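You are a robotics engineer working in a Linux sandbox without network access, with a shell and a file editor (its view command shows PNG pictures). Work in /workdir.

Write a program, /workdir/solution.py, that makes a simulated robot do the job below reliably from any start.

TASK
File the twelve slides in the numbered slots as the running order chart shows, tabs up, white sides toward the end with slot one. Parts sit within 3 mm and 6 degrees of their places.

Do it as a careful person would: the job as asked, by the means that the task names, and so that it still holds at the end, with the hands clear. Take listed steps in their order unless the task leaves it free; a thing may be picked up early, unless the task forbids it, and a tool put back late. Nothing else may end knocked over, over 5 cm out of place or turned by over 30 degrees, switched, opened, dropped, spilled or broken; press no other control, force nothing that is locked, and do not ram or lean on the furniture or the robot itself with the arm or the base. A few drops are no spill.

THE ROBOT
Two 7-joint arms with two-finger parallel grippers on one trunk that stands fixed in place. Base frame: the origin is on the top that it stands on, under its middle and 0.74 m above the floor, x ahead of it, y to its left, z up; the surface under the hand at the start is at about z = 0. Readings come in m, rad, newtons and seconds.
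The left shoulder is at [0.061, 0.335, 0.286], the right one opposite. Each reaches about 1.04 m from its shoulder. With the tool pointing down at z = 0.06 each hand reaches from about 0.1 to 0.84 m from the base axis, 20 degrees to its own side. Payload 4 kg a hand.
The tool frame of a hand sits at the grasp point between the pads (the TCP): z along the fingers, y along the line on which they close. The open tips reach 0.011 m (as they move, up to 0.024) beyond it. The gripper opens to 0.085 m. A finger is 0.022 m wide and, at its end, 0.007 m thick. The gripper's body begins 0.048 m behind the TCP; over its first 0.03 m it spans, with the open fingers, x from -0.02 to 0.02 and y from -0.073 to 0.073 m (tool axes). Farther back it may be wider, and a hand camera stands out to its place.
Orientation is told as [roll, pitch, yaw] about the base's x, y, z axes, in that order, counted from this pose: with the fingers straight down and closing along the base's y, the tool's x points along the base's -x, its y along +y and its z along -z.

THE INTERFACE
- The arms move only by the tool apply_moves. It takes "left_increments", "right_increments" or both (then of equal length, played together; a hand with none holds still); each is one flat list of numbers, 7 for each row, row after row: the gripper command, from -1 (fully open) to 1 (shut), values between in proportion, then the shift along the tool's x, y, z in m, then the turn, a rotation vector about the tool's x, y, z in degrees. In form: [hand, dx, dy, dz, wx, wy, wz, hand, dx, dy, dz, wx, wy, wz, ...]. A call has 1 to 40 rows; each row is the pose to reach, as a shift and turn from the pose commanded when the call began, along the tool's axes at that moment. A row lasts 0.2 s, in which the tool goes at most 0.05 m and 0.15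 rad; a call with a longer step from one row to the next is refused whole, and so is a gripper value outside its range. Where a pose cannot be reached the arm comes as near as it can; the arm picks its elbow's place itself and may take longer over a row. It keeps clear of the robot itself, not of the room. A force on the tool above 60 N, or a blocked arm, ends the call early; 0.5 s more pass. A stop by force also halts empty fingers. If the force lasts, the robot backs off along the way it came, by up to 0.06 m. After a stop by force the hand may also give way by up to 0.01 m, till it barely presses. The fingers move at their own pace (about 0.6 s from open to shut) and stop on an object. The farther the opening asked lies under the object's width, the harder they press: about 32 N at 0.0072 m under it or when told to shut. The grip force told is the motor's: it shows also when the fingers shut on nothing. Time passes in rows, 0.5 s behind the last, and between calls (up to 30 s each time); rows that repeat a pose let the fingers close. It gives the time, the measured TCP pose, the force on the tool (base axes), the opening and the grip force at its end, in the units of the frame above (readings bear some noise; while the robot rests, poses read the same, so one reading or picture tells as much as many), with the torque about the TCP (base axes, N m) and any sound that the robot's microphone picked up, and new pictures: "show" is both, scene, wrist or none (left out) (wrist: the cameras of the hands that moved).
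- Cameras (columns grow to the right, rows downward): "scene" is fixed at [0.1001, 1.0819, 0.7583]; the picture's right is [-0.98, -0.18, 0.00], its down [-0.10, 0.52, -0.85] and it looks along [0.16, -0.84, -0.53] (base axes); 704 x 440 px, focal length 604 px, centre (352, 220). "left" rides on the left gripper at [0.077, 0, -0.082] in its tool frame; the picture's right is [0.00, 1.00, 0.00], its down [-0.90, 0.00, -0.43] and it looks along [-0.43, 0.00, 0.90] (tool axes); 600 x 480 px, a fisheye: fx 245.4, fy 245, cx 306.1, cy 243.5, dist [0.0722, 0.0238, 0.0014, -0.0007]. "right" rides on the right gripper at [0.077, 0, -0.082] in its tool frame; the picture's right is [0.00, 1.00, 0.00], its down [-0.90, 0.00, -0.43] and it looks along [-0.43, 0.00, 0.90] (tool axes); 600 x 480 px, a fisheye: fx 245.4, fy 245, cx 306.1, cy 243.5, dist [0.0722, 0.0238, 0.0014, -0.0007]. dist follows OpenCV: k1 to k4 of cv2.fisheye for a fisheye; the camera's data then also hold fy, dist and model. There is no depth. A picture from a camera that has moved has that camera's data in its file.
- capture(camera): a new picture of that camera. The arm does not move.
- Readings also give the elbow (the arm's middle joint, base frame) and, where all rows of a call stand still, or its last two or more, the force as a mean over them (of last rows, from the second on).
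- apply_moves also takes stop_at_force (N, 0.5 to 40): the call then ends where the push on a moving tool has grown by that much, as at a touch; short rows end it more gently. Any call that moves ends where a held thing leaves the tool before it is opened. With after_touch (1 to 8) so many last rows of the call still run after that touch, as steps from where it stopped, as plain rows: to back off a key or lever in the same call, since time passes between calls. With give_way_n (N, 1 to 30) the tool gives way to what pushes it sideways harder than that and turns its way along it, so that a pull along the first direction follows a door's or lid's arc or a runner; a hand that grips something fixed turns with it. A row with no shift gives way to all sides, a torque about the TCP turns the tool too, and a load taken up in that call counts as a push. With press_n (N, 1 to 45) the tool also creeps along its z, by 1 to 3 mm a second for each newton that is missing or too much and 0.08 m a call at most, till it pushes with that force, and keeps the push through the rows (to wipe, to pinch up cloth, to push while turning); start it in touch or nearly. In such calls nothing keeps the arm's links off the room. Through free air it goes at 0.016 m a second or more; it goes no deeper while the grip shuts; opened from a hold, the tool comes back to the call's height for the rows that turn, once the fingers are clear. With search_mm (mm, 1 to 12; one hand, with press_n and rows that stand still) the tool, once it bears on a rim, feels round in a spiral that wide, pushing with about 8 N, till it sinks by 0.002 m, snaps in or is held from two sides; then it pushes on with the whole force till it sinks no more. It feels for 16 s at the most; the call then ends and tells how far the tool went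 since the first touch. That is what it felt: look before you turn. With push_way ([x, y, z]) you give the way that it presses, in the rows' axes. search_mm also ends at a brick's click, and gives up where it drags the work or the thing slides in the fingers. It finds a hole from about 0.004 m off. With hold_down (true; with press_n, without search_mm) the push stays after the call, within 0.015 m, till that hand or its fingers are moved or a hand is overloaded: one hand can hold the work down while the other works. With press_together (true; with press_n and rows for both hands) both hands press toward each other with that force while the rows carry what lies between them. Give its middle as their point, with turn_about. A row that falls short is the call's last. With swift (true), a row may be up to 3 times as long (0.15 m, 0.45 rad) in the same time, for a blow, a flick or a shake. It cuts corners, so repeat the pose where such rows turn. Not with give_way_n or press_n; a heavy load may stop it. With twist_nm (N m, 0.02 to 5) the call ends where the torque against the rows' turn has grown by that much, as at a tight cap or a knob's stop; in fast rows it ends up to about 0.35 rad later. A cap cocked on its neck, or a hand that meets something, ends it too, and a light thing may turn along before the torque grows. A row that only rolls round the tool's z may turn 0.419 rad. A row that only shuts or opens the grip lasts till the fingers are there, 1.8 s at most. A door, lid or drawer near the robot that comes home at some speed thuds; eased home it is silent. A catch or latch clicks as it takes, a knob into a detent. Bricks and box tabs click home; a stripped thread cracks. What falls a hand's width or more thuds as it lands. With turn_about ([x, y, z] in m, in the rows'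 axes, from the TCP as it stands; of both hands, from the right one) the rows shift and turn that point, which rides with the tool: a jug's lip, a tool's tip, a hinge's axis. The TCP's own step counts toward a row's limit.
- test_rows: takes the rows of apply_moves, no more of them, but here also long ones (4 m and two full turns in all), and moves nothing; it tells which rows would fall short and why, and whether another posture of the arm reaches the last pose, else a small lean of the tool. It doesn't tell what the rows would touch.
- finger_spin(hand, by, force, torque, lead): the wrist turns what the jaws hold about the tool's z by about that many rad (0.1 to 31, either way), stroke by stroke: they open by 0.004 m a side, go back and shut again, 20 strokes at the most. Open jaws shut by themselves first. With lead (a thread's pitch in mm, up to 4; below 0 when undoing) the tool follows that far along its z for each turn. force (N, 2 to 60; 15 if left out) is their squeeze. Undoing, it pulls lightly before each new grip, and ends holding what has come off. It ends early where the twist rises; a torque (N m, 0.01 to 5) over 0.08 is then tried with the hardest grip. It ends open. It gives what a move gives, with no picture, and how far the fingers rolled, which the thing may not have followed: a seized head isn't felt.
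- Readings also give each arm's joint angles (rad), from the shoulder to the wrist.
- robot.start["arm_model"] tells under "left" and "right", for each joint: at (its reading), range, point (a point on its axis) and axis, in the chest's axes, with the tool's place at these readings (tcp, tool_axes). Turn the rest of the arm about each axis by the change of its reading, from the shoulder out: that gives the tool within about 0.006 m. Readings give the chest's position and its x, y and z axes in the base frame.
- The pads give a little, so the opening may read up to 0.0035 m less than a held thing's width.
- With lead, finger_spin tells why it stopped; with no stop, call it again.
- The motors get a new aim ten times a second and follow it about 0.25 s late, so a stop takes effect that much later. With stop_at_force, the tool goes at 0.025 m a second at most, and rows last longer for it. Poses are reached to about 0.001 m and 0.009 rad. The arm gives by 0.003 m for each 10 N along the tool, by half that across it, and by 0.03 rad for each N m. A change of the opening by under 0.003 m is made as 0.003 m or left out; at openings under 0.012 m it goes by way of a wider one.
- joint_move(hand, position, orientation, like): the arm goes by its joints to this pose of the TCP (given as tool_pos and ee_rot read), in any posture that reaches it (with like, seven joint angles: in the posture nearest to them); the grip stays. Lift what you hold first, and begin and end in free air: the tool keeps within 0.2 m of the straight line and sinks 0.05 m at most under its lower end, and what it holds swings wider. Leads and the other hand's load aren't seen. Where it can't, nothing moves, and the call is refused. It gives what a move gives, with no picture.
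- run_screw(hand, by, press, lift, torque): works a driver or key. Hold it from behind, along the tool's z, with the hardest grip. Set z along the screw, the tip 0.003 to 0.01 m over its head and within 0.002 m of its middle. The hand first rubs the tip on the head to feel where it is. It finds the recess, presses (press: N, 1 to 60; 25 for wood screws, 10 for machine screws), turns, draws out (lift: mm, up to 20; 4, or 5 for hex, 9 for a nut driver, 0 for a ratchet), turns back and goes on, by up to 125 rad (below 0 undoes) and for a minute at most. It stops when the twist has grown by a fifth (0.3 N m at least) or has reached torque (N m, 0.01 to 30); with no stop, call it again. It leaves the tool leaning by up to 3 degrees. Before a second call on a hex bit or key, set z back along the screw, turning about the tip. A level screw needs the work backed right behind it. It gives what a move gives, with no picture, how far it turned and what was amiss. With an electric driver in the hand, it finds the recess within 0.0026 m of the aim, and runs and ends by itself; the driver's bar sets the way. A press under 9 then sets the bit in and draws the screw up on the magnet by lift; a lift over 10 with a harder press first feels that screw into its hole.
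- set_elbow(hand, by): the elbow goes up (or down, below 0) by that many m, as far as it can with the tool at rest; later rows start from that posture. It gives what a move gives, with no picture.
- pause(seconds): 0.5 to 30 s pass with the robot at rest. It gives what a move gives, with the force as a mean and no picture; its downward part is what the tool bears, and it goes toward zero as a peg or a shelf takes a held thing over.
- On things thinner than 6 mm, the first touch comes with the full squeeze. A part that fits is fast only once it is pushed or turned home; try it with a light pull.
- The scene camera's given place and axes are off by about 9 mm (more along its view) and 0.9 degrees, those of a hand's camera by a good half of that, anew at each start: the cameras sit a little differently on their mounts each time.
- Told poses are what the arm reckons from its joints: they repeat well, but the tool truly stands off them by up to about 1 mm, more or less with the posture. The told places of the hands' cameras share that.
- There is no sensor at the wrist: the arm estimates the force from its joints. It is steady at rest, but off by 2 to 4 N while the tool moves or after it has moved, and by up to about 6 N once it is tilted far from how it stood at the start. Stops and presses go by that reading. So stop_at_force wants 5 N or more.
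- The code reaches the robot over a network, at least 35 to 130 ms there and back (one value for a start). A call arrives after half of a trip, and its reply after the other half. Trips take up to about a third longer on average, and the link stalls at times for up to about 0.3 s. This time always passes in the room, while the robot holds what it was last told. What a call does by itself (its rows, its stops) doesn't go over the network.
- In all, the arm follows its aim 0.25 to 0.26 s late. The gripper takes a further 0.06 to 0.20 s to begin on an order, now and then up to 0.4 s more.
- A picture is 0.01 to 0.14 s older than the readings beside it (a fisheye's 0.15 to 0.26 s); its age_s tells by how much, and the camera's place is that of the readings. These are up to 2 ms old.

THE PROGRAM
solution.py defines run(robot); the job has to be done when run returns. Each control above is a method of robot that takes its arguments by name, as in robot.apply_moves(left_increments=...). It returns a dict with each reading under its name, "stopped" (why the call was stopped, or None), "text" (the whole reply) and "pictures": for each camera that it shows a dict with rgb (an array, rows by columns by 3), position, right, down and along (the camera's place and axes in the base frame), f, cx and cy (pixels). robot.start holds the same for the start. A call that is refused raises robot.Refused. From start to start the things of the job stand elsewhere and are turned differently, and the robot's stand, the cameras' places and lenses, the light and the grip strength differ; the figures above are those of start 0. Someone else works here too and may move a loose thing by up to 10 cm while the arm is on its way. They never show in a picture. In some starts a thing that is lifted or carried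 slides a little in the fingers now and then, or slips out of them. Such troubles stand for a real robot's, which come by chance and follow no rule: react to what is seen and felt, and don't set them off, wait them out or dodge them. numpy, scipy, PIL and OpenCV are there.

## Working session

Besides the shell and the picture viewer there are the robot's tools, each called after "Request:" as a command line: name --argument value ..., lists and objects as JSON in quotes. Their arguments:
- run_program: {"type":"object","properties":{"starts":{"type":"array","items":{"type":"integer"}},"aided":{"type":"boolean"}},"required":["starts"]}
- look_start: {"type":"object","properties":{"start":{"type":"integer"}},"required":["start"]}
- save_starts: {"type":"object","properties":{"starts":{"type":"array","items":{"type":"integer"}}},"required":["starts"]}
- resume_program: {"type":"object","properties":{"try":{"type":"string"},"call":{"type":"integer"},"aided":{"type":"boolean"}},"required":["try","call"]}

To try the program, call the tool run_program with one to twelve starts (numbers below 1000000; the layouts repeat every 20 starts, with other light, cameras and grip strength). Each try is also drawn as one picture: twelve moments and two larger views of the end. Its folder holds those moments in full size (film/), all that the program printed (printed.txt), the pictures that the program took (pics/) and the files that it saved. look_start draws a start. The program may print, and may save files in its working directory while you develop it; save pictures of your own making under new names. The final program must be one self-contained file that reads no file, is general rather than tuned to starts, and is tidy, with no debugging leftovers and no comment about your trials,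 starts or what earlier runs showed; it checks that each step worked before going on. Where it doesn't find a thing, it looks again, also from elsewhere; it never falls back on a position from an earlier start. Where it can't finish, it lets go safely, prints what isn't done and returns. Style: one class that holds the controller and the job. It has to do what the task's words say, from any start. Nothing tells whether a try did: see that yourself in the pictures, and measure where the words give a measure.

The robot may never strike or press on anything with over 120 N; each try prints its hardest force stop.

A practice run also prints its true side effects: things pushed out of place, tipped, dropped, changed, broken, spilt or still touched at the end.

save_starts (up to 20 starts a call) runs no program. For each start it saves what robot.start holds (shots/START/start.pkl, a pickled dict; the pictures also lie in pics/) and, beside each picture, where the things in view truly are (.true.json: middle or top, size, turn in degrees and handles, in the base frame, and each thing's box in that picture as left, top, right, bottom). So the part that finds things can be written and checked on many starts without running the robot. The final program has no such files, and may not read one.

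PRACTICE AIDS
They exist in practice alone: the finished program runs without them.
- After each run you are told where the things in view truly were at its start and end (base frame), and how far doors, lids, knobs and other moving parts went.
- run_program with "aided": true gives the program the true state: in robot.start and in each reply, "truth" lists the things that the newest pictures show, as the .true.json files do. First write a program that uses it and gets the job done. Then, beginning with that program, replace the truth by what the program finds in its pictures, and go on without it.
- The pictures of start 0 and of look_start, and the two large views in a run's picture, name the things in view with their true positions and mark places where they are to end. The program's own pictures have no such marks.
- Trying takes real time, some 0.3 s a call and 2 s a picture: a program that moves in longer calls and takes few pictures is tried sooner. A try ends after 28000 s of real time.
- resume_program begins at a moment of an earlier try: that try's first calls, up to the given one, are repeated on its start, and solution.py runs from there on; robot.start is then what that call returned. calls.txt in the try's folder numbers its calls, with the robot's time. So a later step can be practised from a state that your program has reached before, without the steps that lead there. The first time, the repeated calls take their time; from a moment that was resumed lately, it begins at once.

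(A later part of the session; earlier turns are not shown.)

```bash
cd /workdir/dev; cat p1_geo.py
```

```text
"""File twelve slides in the numbered slots in the order that the chart shows.

The hand cameras find the racks, the file and the chart by fitting edge models, and
calibrate their own mounts on the racks. Each slide is taken by its side edges, near one
border of the pads, so that the fingers stay clear of the slide filed before it.

Frames: a slide's white side faces its -x and its tab is at +z. The file's x runs from slot
one to the last slot, a rack's from its low step to its high step, and the chart's away
from the reader. All three have their origin on the table.
"""
from functools import cache
from itertools import product
from types import SimpleNamespace as Record

import cv2
import numpy as np
from scipy.optimize import linear_sum_assignment
from scipy.spatial.transform import Rotation

X, Y, Z = np.eye(3)
inv = np.linalg.inv
norm = np.linalg.norm
rad = np.radians


# ---------------------------------------------------------------- geometry

def shift(x=0.0, y=0.0, z=0.0):
    pose = np.eye(4)
    pose[:3, 3] = x, y, z
    return pose


def turn(axis, angle):
    return nudge(np.r_[0.0, 0.0, 0.0, axis * angle])


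def nudge(step):
    """The pose given by a shift and a rotation vector."""
    pose = shift(*step[:3])
    pose[:3, :3] = cv2.Rodrigues(np.array(step[3:], float))[0]
    return pose


def step_between(start, end):
    """The shift and rotation vector from start to end, in the axes of start."""
    change = inv(start) @ end
    return np.r_[change[:3, 3], Rotation.from_matrix(change[:3, :3]).as_rotvec()]


def apply(pose, points):
    return np.asarray(points) @ pose[:3, :3].T + pose[:3, 3]


def wrap(angle):
    return (angle + np.pi) % (2 * np.pi) - np.pi


def heading(pose):
    return np.arctan2(pose[1, 0], pose[0, 0])


def on_table(pose):
    return shift(pose[0, 3], pose[1, 3]) @ turn(Z, heading(pose))


def grid(xs, ys, zs):
    return np.array(list(product(*map(np.atleast_1d, (xs, ys, zs)))), float)


def box(low, high):
    """A box as its pose and half sizes."""
    low, high = np.array(low), np.array(high)
    return shift(*(low + high) / 2), abs(high - low) / 2


def carried(pose, boxes):
    return [(pose @ centre, half) for centre, half in boxes]


def hidden(eye, points, boxes):
    """Which of the points lie behind one of the boxes."""
    result = np.zeros(len(points), bool)
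    for pose, half in boxes:
        start = (eye - pose[:3, 3]) @ pose[:3, :3]
        ray = (points - eye) @ pose[:3, :3] + 1e-12
        a, b = (-half - start) / ray, (half - start) / ray
        enter, leave = np.minimum(a, b).max(1), np.maximum(a, b).min(1)
        result |= (enter < leave) & (enter < 0.997) & (enter > 0)
    return result


def clearance(points, boxes):
    """The distance from each point to the nearest of the boxes; below zero inside one."""
    beyond = np.array([abs((points - pose[:3, 3]) @ pose[:3, :3]) - half for pose, half in boxes])
    return (norm(np.maximum(beyond, 0), axis=-1) + np.minimum(beyond.max(-1), 0)).min(0)


def minimise(residuals, slack, scale, start=0.0):
    """Robust Gauss-Newton fit of parameters that are expected within slack of zero."""
    x = start / slack
    for _ in range(4):
        r = residuals(x * slack)
        jacobian = np.array([residuals((x + 1e-3 * d) * slack) - r for d in np.eye(len(x))]).T / 1e-3
        weighted = jacobian.T / (1 + (r / scale) ** 2) / PIXEL_NOISE ** 2
        x -= np.linalg.solve(weighted @ jacobian + np.eye(len(x)), weighted @ r + x)
    return x * slack


# ---------------------------------------------------------------- the hand

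HANDS = ("left", "right")
POINT_DOWN = turn(Y, np.pi)
FULL_OPENING = 0.085
PAD_WIDTH = 0.022
TIP = 0.021                     # how far the fingertips reach past the TCP around a slide
SHUT_TIP = 0.024                # and when the fingers are shut, or nearly
APPROACH_OPENING = 0.063
RELEASE_OPENING = 0.060
HOLD_OPENING = 0.040
TOUCH_FORCE = 6.0
GRIP_REACH = 0.0195             # how far down a slide's edges the fingertips go
FINGER_MARGIN = 0.002           # the room wanted round the fingers
HOVER = 0.06                    # a slide lifted so far out of the file clears the others
TRAVEL_HEIGHT = 0.17
WRIST_RANGE = (0.255, 0.722)    # the distances from the shoulder that the wrist can keep
MAX_SWIVEL = rad(160)           # the tool's turn from the middle of the last joint's range
PIXEL_NOISE = 0.6

# Spheres (x, y, z, radius) in the tool frame: knuckles, palm, cameras and wrist.
HAND_SPHERES = np.array([
    [0, 0.042, -0.035, 0.018], [0, -0.042, -0.035, 0.018],
    [0, 0.050, -0.070, 0.022], [0, -0.050, -0.070, 0.022],
    [0, 0, -0.090, 0.042], [0, 0, -0.150, 0.045], [0.083, 0, -0.092, 0.022],
    [0.060, 0.025, -0.160, 0.030], [0.060, -0.025, -0.160, 0.030],
    [0, 0, -0.220, 0.048], [0, 0, -0.310, 0.060]])
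FINGERTIPS = grid([-PAD_WIDTH / 2, PAD_WIDTH / 2], [-0.025, 0.025], TIP)
FINGER_SPHERES = np.array([[0, 0.036, 0.008, 0.014], [0, -0.036, 0.008, 0.014]])
SLIDE_SPHERES = np.c_[grid(0, [-0.02, 0, 0.02], [-0.02, 0.02]), np.full(6, 0.007)]

TABLE = box([-2, -2, -1], [2, 2, 0])

# The camera mast between the two arms, in the base frame.
MAST = [box([-0.09, -0.042, 0], [0.045, 0.042, 0.07]), box([-0.10, -0.028, 0.06], [0.07, 0.028, 0.115]),
        (shift(0.035, 0, 0.095) @ turn(Y, rad(-38)) @ shift(z=0.3), np.array([0.02, 0.02, 0.3]))]


@cache
def finger_points(width):
    """The room that the fingers take, shut on a thing of this width or a little open round it."""
    across, tip = width / 2 + np.array([0, 0.005, 0.013]), TIP if width > HOLD_OPENING else SHUT_TIP
    return grid(np.linspace(-0.011, 0.011, 8), np.r_[across, -across], tip - np.linspace(0, 0.03, 9))


def gripper_boxes(opening):
    """What the gripper hides from its camera, in the tool frame."""
    boxes = [box([-0.02, -0.05, -0.115], [0.02, 0.05, -0.049])]
    for side in (-1, 1):
        inner = side * opening / 2
        boxes.append(box([-0.012, inner - side * 0.001, -0.03], [0.012, inner + side * 0.012, 0.022]))
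        boxes.append(box([-0.016, inner + side * 0.002, -0.04], [0.016, inner + side * 0.040, -0.021]))
        boxes.append(box([-0.021, side * min(opening / 2 - 0.008, 0.018), -0.07], [0.021, inner + side * 0.045, -0.033]))
    return boxes


# ---------------------------------------------------------------- the things

# What an edge looks like: the colour weights by which its inside exceeds its outside.
BRIGHTER = np.array([0.3, 0.4, 0.3])
WHITER = np.array([0.0, 0.3, 0.7])
BLUER = np.array([-1.0, 0.0, 1.0])
DIFFERENT = np.zeros(3)
WHITE, SLATE = 0, 1             # the cues of the coarse search


def edge(a, b, inward, look, count, group, slopes=(-9, 9)):
    """Points on an edge, one to a row.

    The edge counts only where the line of sight leans to its inward side by a slope in
    the given range: the wall under an edge changes its looks. A fit has to match every group.
    """
    a, b = np.array(a, float), np.array(b, float)
    points = a + np.linspace(0.06, 0.94, count)[:, None] * (b - a)
    rest = np.r_[(b - a) / norm(b - a), inward, look, slopes, group]
    return np.c_[points, np.tile(rest, (count, 1))]


def edge_table(rows):
    table = np.vstack(rows)
    return Record(point=table[:, :3], along=table[:, 3:6], inward=table[:, 6:9], look=table[:, 9:12],
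                  slopes=table[:, 12:14], group=table[:, 14])


def marks(points, cue, weight):
    """Places where the coarse search expects a cue, or with a negative weight its absence."""
    return [(*point, cue, weight / len(points)) for point in points]


def ring(x0, x1, y0, y1, heights):
    return np.vstack([grid([x0, x1], np.linspace(y0, y1, 6)[1:-1], heights),
                      grid(np.linspace(x0, x1, 6)[1:-1], [y0, y1], heights)])


SLIDE_HALF = 0.025
SLIDE_FACE = 0.0015
SLIDE_DIAGONAL = 0.068
PINCH_WIDTH = 0.006             # a slide's thickness, with room for it to stand askew
SLIDE_BOX = box([-0.003, -0.0265, -0.025], [0.003, 0.0265, 0.0265])
SLIDE_OUTLINE = ring(-0.025, 0.025, -0.025, 0.025, 0)[:, ::-1]
SLIDE_CORE = grid(0, np.linspace(-0.013, 0.013, 4), np.linspace(-0.013, 0.013, 4))
SLIDE_CORNERS = grid([-SLIDE_FACE, SLIDE_FACE], [-0.024, 0.024], [-0.024, 0.024])
RIM = 0.038
PITCH = 0.009
OFFSETS = sorted(0.0009 * grid(range(-3, 4), range(-2, 3), 0), key=lambda offset: abs(offset) @ [1, 1.3, 0])
WINDOW = grid(0, np.linspace(-0.45, 0.45, 15), np.linspace(-0.29, 0.29, 10))    # in picture widths
PATCH, PATCH_STEP = grid(np.arange(-9, 10), np.arange(-9, 10), 0)[:, :2], 0.0036
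FRAME_TONES = {True: (0.8, 1.0, 1.4), False: (0.2, 0.35, 0.6)}     # of the white and the dark side, by the light
FACE = grid(0, np.linspace(-0.0225, 0.0225, 17), np.linspace(-0.0225, 0.0225, 17))


def file_model():
    end, side, inner_end, ledge = 0.0797, 0.0301, 0.0721, 0.0348
    label_end, label_in, label_out = 0.07785, -0.0306, -0.0507
    rows = [edge([-label_end, label_out, ledge], [label_end, label_out, ledge], Y, BRIGHTER, 40, 0),
            edge([-label_end, label_in, ledge], [label_end, label_in, ledge], -Y, BRIGHTER, 30, 0, (-0.08, 9)),
            edge([-end, -side, RIM], [end, -side, RIM], Y, -BRIGHTER, 30, 0, (0.2, 9)),
            edge([-end, side, RIM], [end, side, RIM], -Y, BLUER, 40, 1, (0, 9)),
            edge([-end, side, RIM], [end, side, RIM], -Y, WHITER, 40, 1, (-9, -0.12))]
    for s in (-1, 1):
        rows += [edge([s * label_end, label_out, ledge], [s * label_end, label_in - 0.002, ledge],
                      -s * X, BRIGHTER, 14, 2),
                 edge([s * end, -side, RIM], [s * end, side, RIM], -s * X, BLUER, 18, 2, (0, 9)),
                 edge([s * inner_end, -0.019, RIM], [s * inner_end, 0.019, RIM], s * X, WHITER, 12, 2, (-9, -0.12))]
    along = np.linspace(-0.07, 0.07, 8)
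    return Record(
        name="file", edges=edge_table(rows), size=0.1, depth=0.032, headroom=0.016, play=rad(3), perch=0.017,
        marks=marks(grid(along, [-0.045, -0.036], RIM), WHITE, 1.0)
        + marks(grid(along, [-0.012, 0, 0.012, 0.027], RIM), SLATE, 1.0)
        + marks(grid(along, [-0.012, 0.012], RIM), WHITE, -0.5)
        + marks(ring(-0.092, 0.092, -0.064, 0.042, [0, RIM]), WHITE, -1.0)
        + marks(ring(-0.092, 0.092, -0.064, 0.042, [0, RIM]), SLATE, -1.0),
        solids=[box([-0.0795, -0.03, 0], [0.0795, 0.03, 0.0055]),
                box([-0.0775, -0.0502, 0], [0.0775, -0.03, ledge - 0.0005])]
        + [box([-0.0795, s * 0.0195, 0], [0.0795, s * 0.03, RIM - 0.0003]) for s in (-1, 1)]
        + [box([s * 0.0725, -0.03, 0], [s * 0.0795, 0.03, RIM - 0.0003]) for s in (-1, 1)],
        slots=[shift((k - 7.5) * PITCH, 0, 0.031) for k in range(16)])


def rack_model():
    end, side, low, high = 0.12, 0.04995, 0.016, 0.04
    rows = [edge([0, -end, high], [0, end, high], X, WHITER, 30, 3, (-9, -0.2))]
    for slopes in ((0, 9), (-9, -0.2)):
        rows += [edge([-side, -end, low], [-side, end, low], X, WHITER, 40, 0, slopes),
                 edge([side, -end, high], [side, end, high], -X, WHITER, 40, 0, slopes)]
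        for s in (-1, 1):
            rows += [edge([-side, s * end, low], [-0.005, s * end, low], -s * Y, WHITER, 12, 1, slopes),
                     edge([0, s * end, high], [side, s * end, high], -s * Y, WHITER, 12, 2, slopes)]
    along = np.linspace(-0.11, 0.11, 9)
    return Record(
        name="rack", edges=edge_table(rows), size=0.13, depth=0.01, headroom=0.036, play=rad(9), perch=0.008,
        marks=marks(grid([-0.043, -0.018], along, low), WHITE, 1.0)
        + marks(grid([0.008, 0.02, 0.043], along, high), WHITE, 1.0)
        + marks(ring(-0.062, 0.062, -0.132, 0.132, [0, high]), WHITE, -2.0),
        solids=[box([0.0005, -0.1195, 0], [0.0495, 0.1195, high - 0.0005]),
                box([-0.0495, -0.1195, 0], [0.0005, 0.1195, low - 0.0005])],
        slots=[shift(x, y, z) for x, z in ((-0.032, 0.031), (0.032, 0.055)) for y in (-0.082, 0, 0.082)])


# The chart's board, with z up its slope, and the middles of its pictures in reading order.
BOARD = shift(z=0.003) @ turn(Y, rad(30))
CELLS = [np.array([0, 0.1398 - 0.1014 * column, 0.2218 - 0.0816 * row]) for row in range(3) for column in range(4)]
CHART_STAND = carried(BOARD, [box([0, -0.212, 0], [0.12, 0.212, 0.305])])


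def chart_model():
    def line(a, b, inward, look, count, group):
        return edge(apply(BOARD, a), apply(BOARD, b), apply(BOARD, inward), look, count, group)

    rows = [line([0, -0.21, 0], [0, 0.21, 0], Z, WHITER, 30, 0)]
    rows += [line([0, s * 0.2114, 0], [0, s * 0.2114, 0.3], -s * Y, WHITER, 20, 0) for s in (-1, 1)]
    for cell in CELLS:
        rows += [line(cell + [0, s * 0.0311, -0.02], cell + [0, s * 0.0311, 0.02], -s * Y, -BRIGHTER, 4, 1)
                 for s in (-1, 1)]
        rows += [line(cell + [0, -0.03, z], cell + [0, 0.03, z], inward, -BRIGHTER, 4, 2)
                 for z, inward in ((-0.0207, Z), (0.0434, -Z))]
    across = np.linspace(-0.19, 0.19, 9)
    paper = np.vstack([grid(0, across, 0.03), grid(0, [-0.197, -0.085, 0.018, 0.12, 0.2], [0.03, 0.113, 0.196])])
    pictures = np.vstack([grid(0, [cell[1] - 0.018, cell[1] + 0.018], cell[2] - 0.008) for cell in CELLS[4:]])
    outside = np.vstack([grid(0, [-0.225, 0.225], [0.03, 0.05, 0.113]), grid(0, across, -0.015)])
    return Record(
        name="chart", edges=edge_table(rows), size=0.22, slots=[],
        marks=marks(apply(BOARD, paper), WHITE, 2.0) + marks(apply(BOARD, pictures), WHITE, -1.0)
        + marks(apply(BOARD, outside), WHITE, -1.0),
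        solids=carried(BOARD, [box([0.002, -0.21, 0], [0.006, 0.21, 0.3])]))


def slide_model(white):
    """The edges of a slide as seen from above on its white or its dark side."""
    x = -SLIDE_FACE if white else SLIDE_FACE
    ink = -BRIGHTER if white else DIFFERENT
    top, foot, tab_side, tab_foot, window_foot = 0.0255, -0.0241, 0.0208, 0.0161, -0.0128
    side, window_side, window_top = (0.0249, 0.0185, 0.0121) if white else (0.0247, 0.0178, 0.0116)
    rows = [edge([-x, -0.019, top], [-x, 0.019, top], x * X / SLIDE_FACE, DIFFERENT, 14, 0),
            edge([x, -0.019, tab_foot], [x, 0.019, tab_foot], Z, ink, 14, 0),
            edge([x, -0.017, window_top], [x, 0.017, window_top], -Z, ink, 12, 0),
            edge([x, -0.017, window_foot], [x, 0.017, window_foot], Z, ink, 12, 1),
            edge([x, -0.021, foot], [x, 0.021, foot], Z, DIFFERENT, 14, 1)]
    for s in (-1, 1):
        rows += [edge([x, s * side, -0.022], [x, s * side, 0.021], -s * Y, DIFFERENT, 16, 2),
                 edge([x, s * tab_side, tab_foot], [x, s * tab_side, top], -s * Y, ink, 5, 2),
                 edge([x, s * window_side, -0.011], [x, s * window_side, 0.011], -s * Y, ink, 10, 2)]
    return Record(name="slide", edges=edge_table(rows), solids=[], slots=[])


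FILE, RACK, CHART = file_model(), rack_model(), chart_model()
SLIDE = {white: slide_model(white) for white in (True, False)}


def grasp_on_slide(white_side, lean, reach):
    """The tool's pose in a slide's frame; a positive lean takes the wrist to the white side.
< truncated lines 321-546 >
...mark in model.marks}:
        points = np.c_[plan, np.full(len(plan), height)]
        total, weight = 0, 1e-3
        for view, cue in zip(views, cues):
            sight = view.camera[:3, 3] - points
            trust = in_sight(view, points, boxes) * (sight[:, 2] / norm(sight, axis=1)) ** 4
            total, weight = total + trust[:, None] * sample(cue, project(view, points)), weight + trust
        maps[height] = (total / weight[:, None]).reshape(len(xs), len(ys), 2).transpose(2, 0, 1).astype(np.float32)
    yaws = rad(np.arange(-180, 180, 4))
    rows, columns = len(xs) - 2 * border, len(ys) - 2 * border
    scores = np.zeros((len(yaws), rows, columns), np.float32)
    for score, yaw in zip(scores, yaws):
        cos, sin = np.cos(yaw), np.sin(yaw)
        for x, y, z, cue, weight in model.marks:
            i, j = border + round((cos * x - sin * y) / cell), border + round((sin * x + cos * y) / cell)
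            score += weight * maps[round(z, 3)][cue, i:i + rows, j:j + columns]
    poses = []
    for _ in range(count):
        k, i, j = np.unravel_index(scores.argmax(), scores.shape)
        poses.append(shift(xs[i + border], ys[j + border]) @ turn(Z, yaws[k]))
        scores[abs(wrap(yaws - yaws[k])) < rad(40), max(i - 12, 0):i + 13, max(j - 12, 0):j + 13] = -9
    return poses


def appearance(view, boxes, pose, tab, window, paper):
    """What a view shows of a picture, given by points in the pose's frame; None if it is hidden.

    The colours are measured against the points of white paper, which are in the base frame.
    """
    tab, window = apply(pose, tab), apply(pose, window)
    paper = paper[in_sight(view, paper, boxes)]
    if len(paper) < 4 or not in_sight(view, np.vstack([tab, window]), boxes).all():
        return None
    white = np.percentile(sample(view.image, project(view, paper)), 75, axis=0)
    pixels = project(view, window)
    return Record(tab=np.median(sample(view.image, project(view, tab)), axis=0) / white,
                  picture=sample(view.image, pixels) / white, white=white,
                  size=np.linalg.svd(pixels - pixels.mean(0), compute_uv=False)[1])


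def cell_appearance(view, boxes, chart, cell):
    paper = apply(chart @ BOARD, cell + grid(0, [-0.034, 0.035, 0.05], [-0.02, 0.028, 0.04]))
    return appearance(view, boxes, chart @ BOARD @ shift(*cell),
                      grid(0, np.linspace(-0.028, 0.028, 12), [0.0277, 0.0415]), 0.0605 * WINDOW, paper)


def slide_appearance(view, boxes, pose, paper):
    """A slide's appearance, with the side that shows and the brightness of its frame."""
    side = np.sign(apply(inv(pose), view.camera[:3, 3])[0])
    face = pose @ shift(side * SLIDE_FACE)
    seen = appearance(view, boxes, face, grid(0, np.linspace(-0.016, 0.016, 9), SLIDE_HALF), 0.0365 * WINDOW, paper)
    if seen:
        frame = sample(view.image, project(view, apply(face, grid(0, [-0.0217, 0.0217], [-0.006, 0, 0.006]))))
        seen.side, seen.frame = side, np.median(frame / seen.white)
    return seen


def blend(sights):
    """One appearance out of several, by how large each view showed the picture."""
    weights = [seen.size ** 3 for seen in sights]
    return Record(tab=np.average([seen.tab for seen in sights], 0, weights),
                  picture=np.average([seen.picture for seen in sights], 0, weights))


def unlikeness(a, b):
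    tone = np.log((np.maximum(a.tab, 0) + 0.12) / (np.maximum(b.tab, 0) + 0.12))
    first, second = a.picture - a.picture.mean(0), b.picture - b.picture.mean(0)
    likeness = (first * second).sum() / norm(first) / norm(second)
    return 2 * norm(tone - tone.mean()) + 0.5 * abs(tone.mean()) + 1 - likeness


def paint_face(cell):
    """A slide's face with z down and y across at a millimetre a pixel: its colours, and its frame's share."""
    face = np.tile(np.float32([0, 0, 0, 1]), (50, 50, 1))
    face[41:, 4:46] = *cell.tab, 0
    face[12:37, 7:43, :3] = cv2.resize(cell.picture.reshape(15, 10, 3).swapaxes(0, 1), (36, 25))
    face[12:37, 7:43, 3] = 0
    return cv2.GaussianBlur(face, (0, 0), 0.9)


def face_colours(face, places, tone):
    """The colours at places (y, z) on a face whose frame has the given tone."""
    values = sample(face, places * 1000 + 24.5)
    return values[..., :3] + tone * values[..., 3:]


def shows_white(view, pose):
    return bool(apply(inv(pose), view.camera[:3, 3])[0] < 0)


def detail(colours, shading):
    """Colours on a face without their cast and their even shading; hue counts more than brightness."""
    colours = colours - colours.mean(1, keepdims=True)
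    grey = colours.mean(2)
    return (colours - 0.5 * (grey + grey @ shading @ shading.T)[..., None]).reshape(len(colours), -1)


def correlation(seen, face, white, points):
    """How well each set of colours, seen at the points of a face, agrees with that face."""
    shading = np.linalg.qr(np.c_[np.ones(len(points)), points[:, 1:]])[0]
    expected = detail(np.array([face_colours(face, points[:, 1:], tone) for tone in FRAME_TONES[white]]), shading)
    expected /= norm(expected, axis=1, keepdims=True) + 1e-6
    noise, seen = 0.04 * (seen.mean((1, 2)) + 0.05), detail(seen, shading)
    return (seen @ expected.T).max(1) / np.sqrt((seen ** 2).sum(1) + seen.shape[1] * noise ** 2)


def resemblance(view, boxes, face, pose, steps=np.zeros((1, 6))):
    """How much a view looks like the slide at each step from the pose, and how large it shows it."""
    white = shows_white(view, pose)
    points = FACE + X * (-SLIDE_FACE if white else SLIDE_FACE)
    points = points[in_sight(view, apply(pose, points), boxes)]
    if len(points) < 20:
        return np.zeros(len(steps)), 0.0
    moved = points @ Rotation.from_rotvec(steps[:, 3:]).as_matrix().swapaxes(1, 2) + steps[:, None, :3]
    seen = sample(view.image, project(view, apply(pose, moved))) / view.white
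    sight = apply(inv(pose), view.camera[:3, 3])
    return correlation(seen, face, white, points), len(points) / len(FACE) * abs(sight[0]) / norm(sight)


def align_face(views, boxes, face, pose):
    """The nearby pose at which the views look most like the slide."""
    def scores(steps):
        results = [resemblance(view, boxes, face, pose, steps) for view in views]
        return sum(score * size for score, size in results)

    sight = apply(inv(pose), views[0].camera[:3, 3])
    steps = np.linspace(-0.14, 0.14, 41)[:, None] * np.r_[sight, 0, 0, 0]
    pose = pose @ nudge(steps[scores(steps).argmax()])
    random, spread = np.random.default_rng(0), np.diag([0.004, 0.002, 0.002, 0.1, 0.15, 0.15]) ** 2
    for _ in range(10):
        steps = random.multivariate_normal(np.zeros(6), spread, 100)
        best = steps[np.argsort(scores(steps))[-12:]]
        pose, spread = pose @ nudge(best.mean(0)), 0.5 * spread + 0.6 * np.cov(best.T)
    return pose


def evidence(views, boxes, face, pose):
    """How surely the slide is at the pose, up to 2: its resemblance plus the share of its edges that show."""
    total, weight = 0.0, 0.08
    distances = [norm(view.camera[:3, 3] - pose[:3, 3]) for view in views]
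    for view, distance in zip(views, distances):
        scores, size = resemblance(view, boxes, face, pose)
        size *= (min(distances) / distance) ** 2
        if size > 0:
            fit = fit_pose(view, SLIDE[shows_white(view, pose)], pose, lambda _: boxes, **AT_REST)
            total, weight = total + size * (scores[0] + fit.share), weight + size
    return total / weight


def ranked_guesses(views, boxes, face, poses):
    """The poses, as they are and as aligned to the views, best first; running into something counts against one."""
    guesses = []
    for pose in poses + [align_face(views, boxes, face, pose) for pose in poses]:
        overlap = max(-clearance(apply(pose, SLIDE_CORE), boxes + [TABLE]).min() - 0.001, 0)
        guesses.append(Record(pose=pose, evidence=evidence(views, boxes, face, pose) - overlap / 0.005))
    return sorted(guesses, key=lambda guess: -guess.evidence)


def quarter_turns(pose):
    return [pose @ turn(X, quarter * np.pi / 2) for quarter in range(4)]


def slot_guesses(view, boxes, face, seats, count):
    """The likeliest poses of a slide in one of the seats, any way up, or perched askew on it; best first.

    Each seat is a pose, and how much higher a slide is that has caught there on a corner.
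    """
    askew = np.array([[0, 0, 0, angle, 0, 0] for angle in rad([-15, -10, -5, 0, 5, 10, 15])])
    guesses = []
    for seat, perch in seats:
        for start, steps in ((seat, askew[3:4]), (seat @ shift(z=perch) @ turn(X, np.pi / 4), askew)):
            for pose in quarter_turns(start):
                scores, size = resemblance(view, boxes, face, pose, steps)
                guesses.append((scores.max() * size / (size + 0.08), pose @ nudge(steps[scores.argmax()])))
    poses = [pose for _, pose in sorted(guesses, key=lambda guess: -guess[0])[:10 * count]]
    return sorted(poses, key=lambda pose: -evidence([view], boxes, face, pose))[:count]


def face_patterns(face, white):
    """Patches that show a side of a slide in all attitudes, with their masks, smooth shadings and two axes."""
    face = cv2.GaussianBlur(face, (0, 0), 1.2)
    x, y = PATCH.T
    patterns, masks, shadings, axes = [], [], [], []
    for slant, ways in ((0, 1), (37, 4), (53, 6), (65, 8)):
        for way, spin in product(np.arange(ways) * np.pi / ways, rad(np.arange(0, 360, 15))):
            attitude = turn(Z, way) @ turn(X, rad(slant)) @ turn(Z, spin - way) @ turn(Y, rad(-90 if white else 90))
            axes.append(attitude[:3, 1:3].T * [1, 1, 0])
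            places = PATCH @ inv(axes[-1][:, :2]) * PATCH_STEP
            masks.append(abs(places).max(1) < 0.0235)
            shadings.append(np.linalg.qr((masks[-1] * [x ** 0, x, y, x * x, y * y, x * y]).T)[0])
            pattern = tinged(face_colours(face, places, FRAME_TONES[white][1])) * masks[-1][:, None]
            pattern -= shadings[-1] @ shadings[-1].T @ pattern.mean(1, keepdims=True)
            patterns.append(pattern.ravel() / norm(pattern))
    return np.float32(patterns), np.float32(masks), np.float32(np.hstack(shadings)), np.array(axes)


def tinged(colours):
    """Colours with their brightness toned down against their hue."""
    return colours - 0.65 * colours.mean(-1, keepdims=True)


def rough_frames(view, face, white, points, count):
    """The points at which a view looks most like a side of the slide, each with its y and z axes as seen."""
    patterns, masks, shadings, axes = face_patterns(face, white)
    sights, pixels = apply(inv(view.camera), points), project(view, points)
    scales = PATCH_STEP * view.focal[0] * 2 / (norm(sights, axis=1) + sights[:, 2])     # pixels to a step
    levels, areas = np.round(np.log(scales) / 0.12), 3 * masks.sum(1)
    scores, winners = np.zeros(len(points)), np.zeros(len(points), int)
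    for level in np.unique(levels):
        members, scale = np.flatnonzero(levels == level), np.exp(0.12 * level)
        image = cv2.GaussianBlur(np.float32(tinged(view.image / view.white)), (0, 0), 0.35 * scale)
        for part in np.array_split(members, len(members) // 500 + 1):       # in batches, to spare memory
            patches = sample(image, pixels[part, None] + scale * PATCH)
            smooth = ((patches.sum(2) @ shadings).reshape(len(part), len(masks), -1) ** 2).sum(2) / 3
            spreads = (patches ** 2).sum(2) @ masks.T - smooth + 0.0004 * areas
            matches = patches.reshape(len(part), -1) @ patterns.T / np.sqrt(spreads) * areas / (areas + 25)
            scores[part], winners[part] = matches.max(1), matches.argmax(1)
    best = np.argsort(-scores)[:count]
    aside = norm(sights[best, :2], axis=1, keepdims=True) + 1e-9
    toward = Rotation.from_rotvec(np.cross(Z, sights[best]) / aside * np.arctan2(aside, sights[best, 2:]))
    axes = axes[winners[best]] @ (view.camera[:3, :3] @ toward.as_matrix()).swapaxes(1, 2)
    return np.concatenate([points[best, None], axes], axis=1)


def settle_frames(view, face, white, frames):
    """Shift and warp the frames until the view best shows the slide's face in each; also tell how well it does."""
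    image = cv2.GaussianBlur(np.float32(view.image / view.white), (0, 0), 1.0)
    face = cv2.GaussianBlur(face, (0, 0), 1.2)
    places, terms = FACE[:, 1:], FACE + X
    _, tone, lighter = FRAME_TONES[white]
    shading = np.linalg.qr(terms)[0]
    slopes = [(face_colours(face, places + step, tone) - face_colours(face, places - step, tone)) / 0.002
              for step in 0.001 * np.eye(2)]
    model = [face_colours(face, places, tone), face_colours(face, places, lighter) - face_colours(face, places, tone)]
    solver = np.linalg.pinv(detail(np.array(model + [t[:, None] * slope for t in terms.T for slope in slopes]), shading))
    for _ in range(7):
        amounts = detail(sample(image, project(view, terms @ frames)), shading) @ solver
        warps = (amounts[:, 2:] / np.maximum(amounts[:, :1], 0.05)).reshape(-1, 3, 2)
        warps /= np.maximum(abs(warps / [[0.003], [0.15], [0.15]]).max((1, 2), keepdims=True), 1)
        frames = frames - warps @ frames[:, 1:]
    return zip(correlation(sample(image, project(view, terms @ frames)), face, white, FACE), frames)


def frame_poses(view, frame):
    """The two poses of a slide that look like the frame from the camera, if it is not nearly edge on."""
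    sight = frame[0] - view.camera[:3, 3]
    ray = sight / norm(sight)
    axes = frame[1:] - np.outer(frame[1:] @ ray, ray)
    directions, (long, short), _ = np.linalg.svd(axes)
    poses = []
    for sign in (1, -1) if short > 0.28 * long else ():
        y, z = axes / long + sign * np.sqrt(1 - (short / long) ** 2) * np.outer(directions[:, 1], ray)
        poses.append(shift(*view.camera[:3, 3] + sight / long))
        poses[-1][:3, :3] = np.array([np.cross(y, z), y, z]).T
    return poses


def coarse_faces(view, boxes, face, centre, radius, count):
    """Rough poses at which a view may show the slide, on or above the table round the centre; best first."""
    span = np.arange(-radius, radius, PATCH_STEP)
    points = grid(centre[0] + span, centre[1] + span, [0.005, 0.05])
    points = points[(norm(points[:, :2] - centre[:2], axis=1) < radius) & in_sight(view, points, boxes)]
    if len(points) == 0:
        return []
    found = [hit for white in (True, False)
             for hit in settle_frames(view, face, white, rough_frames(view, face, white, points, 1000))]
    pairs, pixels = [], []
    for _, frame in sorted(found, key=lambda hit: -hit[0]):
        pair, pixel = frame_poses(view, frame), project(view, frame[0])
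        if len(pairs) < 50 and pair and -0.025 < pair[0][2, 3] < 0.11 and all(norm(pixel - p) > 6 for p in pixels):
            pairs.append(sorted(pair, key=lambda pose: -resemblance(view, boxes, face, pose)[0][0]))
            pixels.append(pixel)
    pairs.sort(key=lambda pair: -evidence([view], boxes, face, pair[0]))
    return [pose for pair in pairs[:count] for pose in pair]
```

```bash
cd /workdir/dev; sed -n 318,550p p1_geo.py
```

```text
def grasp_on_slide(white_side, lean, reach):
    """The tool's pose in a slide's frame; a positive lean takes the wrist to the white side.

    The fingertips end `reach` under the slide's top. The pads overhang the white face only
    a little, to spare the slide filed before it.
    """
    depth = reach + PAD_WIDTH * min(np.sin(lean), 0)
    corner = shift(-0.0042 + FILE.headroom * max(np.tan(lean), 0), 0, SLIDE_HALF - depth)
    return corner @ turn(Y, -lean) @ shift(PAD_WIDTH / 2, 0, TIP) @ turn(Z, 0 if white_side else np.pi) @ POINT_DOWN


def corner_grasp(lean, bite):
    """A leaning grasp for a slide that lies on something: the pads end `bite` past its far face."""
    side = np.sign(lean)
    corner = shift(side * (SLIDE_FACE + bite), 0, SLIDE_HALF - 0.013)
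    return (corner @ turn(Y, -lean) @ shift(-side * PAD_WIDTH / 2, 0, TIP)
            @ turn(Z, 0 if side > 0 else np.pi) @ POINT_DOWN)


def lifting_grasp(along, lean, bite):
    """A grasp across a slide whose fingertips end `bite` past a point that is `along` above its middle."""
    return shift(z=along) @ turn(Y, -lean) @ shift(z=TIP - bite) @ POINT_DOWN


def pinch(aside, spin, twist, bite):
    """A grasp by the two faces of a slide's frame, whose fingertips end `bite` past a point on its top edge."""
    return (shift(0, aside, SLIDE_HALF) @ turn(X, spin) @ turn(Y, twist) @ shift(z=SHUT_TIP - bite)
            @ turn(Z, np.pi / 2) @ POINT_DOWN)


def gripped_length(grasp):
    """How much of a slide's side edges lies between the pads."""
    across, _, ahead = apply(inv(grasp), grid(0, 0, np.arange(-0.024, 0.0241, 0.001))).T
    return 0.001 * np.sum((abs(across) < PAD_WIDTH / 2) & (ahead < TIP - 0.0005) & (ahead > TIP - 0.035))


def loose_grasps():
    """The grasps for a fallen slide, by its edges, corners or faces; the upright ones can take it straight to a slot."""
    near_top = [(grasp_on_slide(side, rad(lean), GRIP_REACH), abs(lean) / 20)
                for side, lean in product((True, False), (0, 19, -19))]
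    near_top += [(corner_grasp(rad(side * lean), bite), 1.0 + (bite == 0))
                 for side, lean, bite in product((1, -1), (28, 35, 44, 55, 70, 90, 110), (0.005, 0))]
    grasps = [Record(pose=turn(X, quarter * np.pi / 2) @ pose, cost=cost, width=2 * SLIDE_HALF, upright=quarter == 0)
              for quarter, (pose, cost) in product(range(4), near_top)]
    for along, lean, bite in product(np.arange(-8, 9) * 0.0033, range(-90, 91, 15),
                                     (0.007, 0.004, SLIDE_FACE)):
        pose = lifting_grasp(along, rad(lean), bite)
        length = gripped_length(pose)
        if length < 0.0075 or abs(lean) < 70 and bite < 0.003:
            continue
        for eighth, spin in product(range(0, 8, 1 if along == 0 and bite > 0.005 else 2), (0, np.pi)):
            corners = eighth % 2
            grasps.append(Record(pose=turn(X, eighth * np.pi / 4) @ pose @ turn(Z, spin), upright=False,
                                 cost=1.5 + 3 * corners + max(0.016 - length, 0) / 0.003,
                                 width=SLIDE_DIAGONAL if corners else 2 * SLIDE_HALF))
    places = [(aside, spin, 0.009) for aside, spin in product(np.arange(-4, 5) * 0.0045, (0, 15, -15, 30, -30))]
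    places += [(side * SLIDE_HALF, -side * spin, 0.013) for side, spin in product((1, -1), (25, 45))]
    for (aside, spin, bite), twist, quarter, flip in product(places, (0, 20, -20), range(4), (0, np.pi)):
        pose = turn(X, quarter * np.pi / 2) @ pinch(aside, rad(spin), rad(twist), bite) @ turn(Z, flip)
        grasps.append(Record(pose=pose, upright=False, width=PINCH_WIDTH,
                             cost=3.5 + abs(twist) / 10 + abs(spin) / 100 + 20 * abs(aside)))
    return grasps


LOOSE_GRASPS = loose_grasps()


# ---------------------------------------------------------------- pictures

# How far a fit searches (spans) and how far it is expected to stray (slack), in shift and turn.
LOOSE = dict(spans=(0.014, 0.014, 0.013, 0, 0, 0.06), slack=(0.01, 0.01, 0.008, 0.015, 0.015, 0.05))
CLOSE = dict(spans=(0.007, 0.007, 0, 0, 0, 0.05), slack=(0.01, 0.01, 0.0008, 0.004, 0.004, 0.05))
STILL = dict(spans=(0.0015, 0.0015, 0, 0, 0, 0.01), slack=(0.001, 0.001, 0.0008, 0.004, 0.004, 0.01))
IN_HAND = dict(spans=(0.001, 0, 0.002, 0, 0, 0), slack=(0.001, 0.0007, 0.003, 0.01, 0.015, 0.015))
AT_REST = dict(spans=(0.001, 0.001, 0.001, 0, 0, 0), slack=(0.001, 0.001, 0.001, 0.02, 0.02, 0.02))


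def project(view, points, camera=None):
    """The pixels at which a fisheye view shows the points."""
    camera = view.camera if camera is None else camera
    local = (points - camera[:3, 3]) @ camera[:3, :3]
    radius = np.hypot(local[..., 0], local[..., 1]) + 1e-12
    angle = np.minimum(np.arctan2(radius, local[..., 2]), 1.5)
    bent = angle * np.polyval(np.r_[view.distortion[::-1], 1], angle ** 2)
    return local[..., :2] * (bent / radius)[..., None] * view.focal + view.centre


def sample(image, pixels):
    """The image at the pixels, which may come in an array of any shape."""
    flat = pixels.reshape(-1, 2).astype(np.float32)
    block = np.resize(flat, (len(flat) // 1000 + 1, 1000, 2))
    values = cv2.remap(image, block, None, cv2.INTER_CUBIC, borderMode=cv2.BORDER_REPLICATE)
    return values.reshape(block.size // 2, -1)[:len(flat)].reshape(*pixels.shape[:-1], -1)


def in_sight(view, points, boxes):
    pixels = project(view, points)
    height, width = view.image.shape[:2]
    inside = (pixels > 5).all(1) & (pixels < [width - 6, height - 6]).all(1)
    inside &= norm(pixels - view.centre, axis=1) < 285
    return inside & ~hidden(view.camera[:3, 3], points, view.boxes + boxes)


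def edge_profiles(view, model, pose, boxes, reach):
    """For each edge point in sight, how much the picture looks like that edge along its normal."""
    edges = model.edges
    sight = apply(inv(pose), view.camera[:3, 3]) - edges.point
    slope = np.clip((sight * edges.inward).sum(1) / np.maximum(sight[:, 2], 1e-3), -8, 8)
    keep = (slope > edges.slopes[:, 0]) & (slope < edges.slopes[:, 1])
    keep &= in_sight(view, apply(pose, edges.point), boxes)
    if keep.sum() < 8:
        return None
    points, look = edges.point[keep], edges.look[keep]
    pixels = project(view, apply(pose, points))
    tangents = project(view, apply(pose, points + 1e-3 * edges.along[keep])) - pixels
    tangents /= norm(tangents, axis=1, keepdims=True)
    normals = tangents[:, ::-1] * [1, -1]
    inward = project(view, apply(pose, points + 1e-3 * edges.inward[keep])) - pixels
    normals *= np.sign((inward * normals).sum(1, keepdims=True))
    offsets = np.arange(-reach - 0.5, reach + 0.6, 0.5)
    line = pixels[:, None] + offsets[:, None] * normals[:, None]
    colours = np.mean([sample(view.image, line + t * tangents[:, None]) for t in (-1, 0, 1)], axis=0)
    change = colours[:, 2:] - colours[:, :-2]
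    response = np.where(look.any(1)[:, None], (change * look[:, None]).sum(2), norm(change, axis=2) / 1.6)
    floor = 2.0 + 0.012 * colours[:, 1:-1].mean(2)
    return Record(points=points, pixels=pixels, normals=normals, group=edges.group[keep],
                  crosswise=abs(edges.along[keep, 1]) > 0.5, offsets=offsets[1:-1], response=response,
                  strength=np.maximum(response, 0) / floor)


def edge_matches(profiles):
    """The nearest strong peak of each profile, to a fraction of a pixel."""
    r, offsets = profiles.response, profiles.offsets
    peak = (r[:, 1:-1] >= r[:, :-2]) & (r[:, 1:-1] >= r[:, 2:]) & (profiles.strength[:, 1:-1] > 1)
    merit = peak * np.sqrt(profiles.strength[:, 1:-1]) * np.exp(-(offsets[1:-1] / offsets[-1]) ** 2)
    found = merit.max(1) > 0
    rows, best = np.flatnonzero(found), merit.argmax(1)[found] + 1
    a, b, c = r[rows, best - 1], r[rows, best], r[rows, best + 1]
    offset = offsets[best] + 0.25 * (a - c) / np.minimum(a - 2 * b + c, -1e-6)
    normals = profiles.normals[found]
    return Record(found=found, offset=offset, points=profiles.points[found], normals=normals,
                  pixels=profiles.pixels[found] + offset[:, None] * normals)


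def misfit(view, matches, pose, camera=None):
    return ((project(view, apply(pose, matches.points), camera) - matches.pixels) * matches.normals).sum(1)


def search_step(view, model, pose, boxes, spans):
    """The step from the pose, within the spans (of shift and turn), after which the most edges show."""
    step = np.zeros(6)
    probe = edge_profiles(view, model, pose, boxes, 1)
    if probe is None:
        return step
    axes = np.flatnonzero(spans)
    sway = np.array([misfit(view, probe, pose @ nudge(np.eye(6)[k] * spans[k] * 0.01)) * 100 for k in axes])
    counts = np.clip(np.percentile(abs(sway), 85, axis=1) / 1.1, 1, 14 if len(axes) < 4 else 6).astype(int)
    trials = np.array(list(product(*[np.linspace(-1, 1, 2 * n + 1) for n in counts])))
    reach = int(min(abs(sway).sum(0).max(), 45)) + 2
    profiles = edge_profiles(view, model, pose, boxes, reach)
    grain = max(0.5, 0.8 * (np.percentile(abs(sway), 85, axis=1) / counts).max())
    merit = cv2.GaussianBlur(np.tanh(profiles.strength / 3), (0, 1), 2 * grain)
    index = np.clip(np.rint(2 * (trials @ sway + reach)).astype(int), 0, merit.shape[1] - 1)
    scores = merit[np.arange(len(merit)), index].mean(1) * (1 - 0.04 * (trials ** 2).sum(1))
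    step[axes] = trials[scores.argmax()] * np.array(spans)[axes]
    return step


def fit_pose(view, model, pose, boxes, spans, slack):
    """Fit a model to a view; boxes(pose) lists what may hide the edges.

    The fit tells the matched share of all the edges, of the worst group (support), and of
    the worse of the two directions in which the edges run (pinned).
    """
    anchor, step = pose, search_step(view, model, pose, boxes(pose), spans)
    pose = anchor @ nudge(step)
    for reach in (4, 2.5, 2, 2):
        profiles = edge_profiles(view, model, pose, boxes(pose), reach)
        matches = profiles and edge_matches(profiles)
        if profiles is None or len(matches.points) < 8:
            return Record(pose=pose, support=0.0, pinned=0.0, share=0.0, matches=None)
        step = minimise(lambda s: misfit(view, matches, anchor @ nudge(s)), np.array(slack), reach / 4, step)
        pose = anchor @ nudge(step)
    good = matches.found.copy()
    good[good] = abs(misfit(view, matches, pose)) < 0.8

    def worst(*parts):
        return min(good[part].sum() / max(part.sum(), 10) for part in parts)

    return Record(pose=pose, share=good.mean(), support=worst(*(profiles.group == g for g in range(3))),
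                  pinned=worst(profiles.crosswise, ~profiles.crosswise), matches=matches)


def table_colour(view):
    points = grid(np.linspace(0.1, 0.55, 30), np.linspace(-0.6, 0.6, 70), 0)
    points = points[in_sight(view, points, [])]
    if len(points) < 50:
        return np.median(view.image.reshape(-1, 3), axis=0)
    return np.median(sample(view.image, project(view, points)), axis=0)


def tone_image(view):
    """The colours of a view against that of the wooden table."""
    return np.log((np.maximum(view.image, 0) + 8) / (table_colour(view) + 8))


def shows_table(view, points):
    tone = sample(np.float32(tone_image(view)), project(view, points))
    return in_sight(view, points, []) & (np.ptp(tone, axis=1) < 0.3) & (tone.mean(1) > -0.7)


def cue_image(view):
    """How white, and how slate grey, each pixel is."""
    tone = tone_image(view)
    cool = np.clip((tone[..., 2] - tone[..., 0] - 0.15) / 0.25, 0, 1)
    light = np.clip((tone.min(2) + 0.35) / 0.3, 0, 1)
    return np.dstack([cool * light, cool * (1 - light)]).astype(np.float32)


def coarse_poses(views, model, area, boxes, count):
    """The likeliest poses of a thing on the table within area (x0, x1, y0, y1), best first."""
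    cell, border = 0.004, int((model.size + 0.06) / 0.004)
    xs = area[0] + cell * np.arange(-border, (area[1] - area[0]) / cell + border)
    ys = area[2] + cell * np.arange(-border, (area[3] - area[2]) / cell + border)
    plan = np.stack(np.meshgrid(xs, ys, indexing="ij"), -1).reshape(-1, 2)
    cues = [cue_image(view) for view in views]
    maps = {}
    for height in {round(mark[2], 3) for mark in model.marks}:
        points = np.c_[plan, np.full(len(plan), height)]
        total, weight = 0, 1e-3
        for view, cue in zip(views, cues):
            sight = view.camera[:3, 3] - points
```

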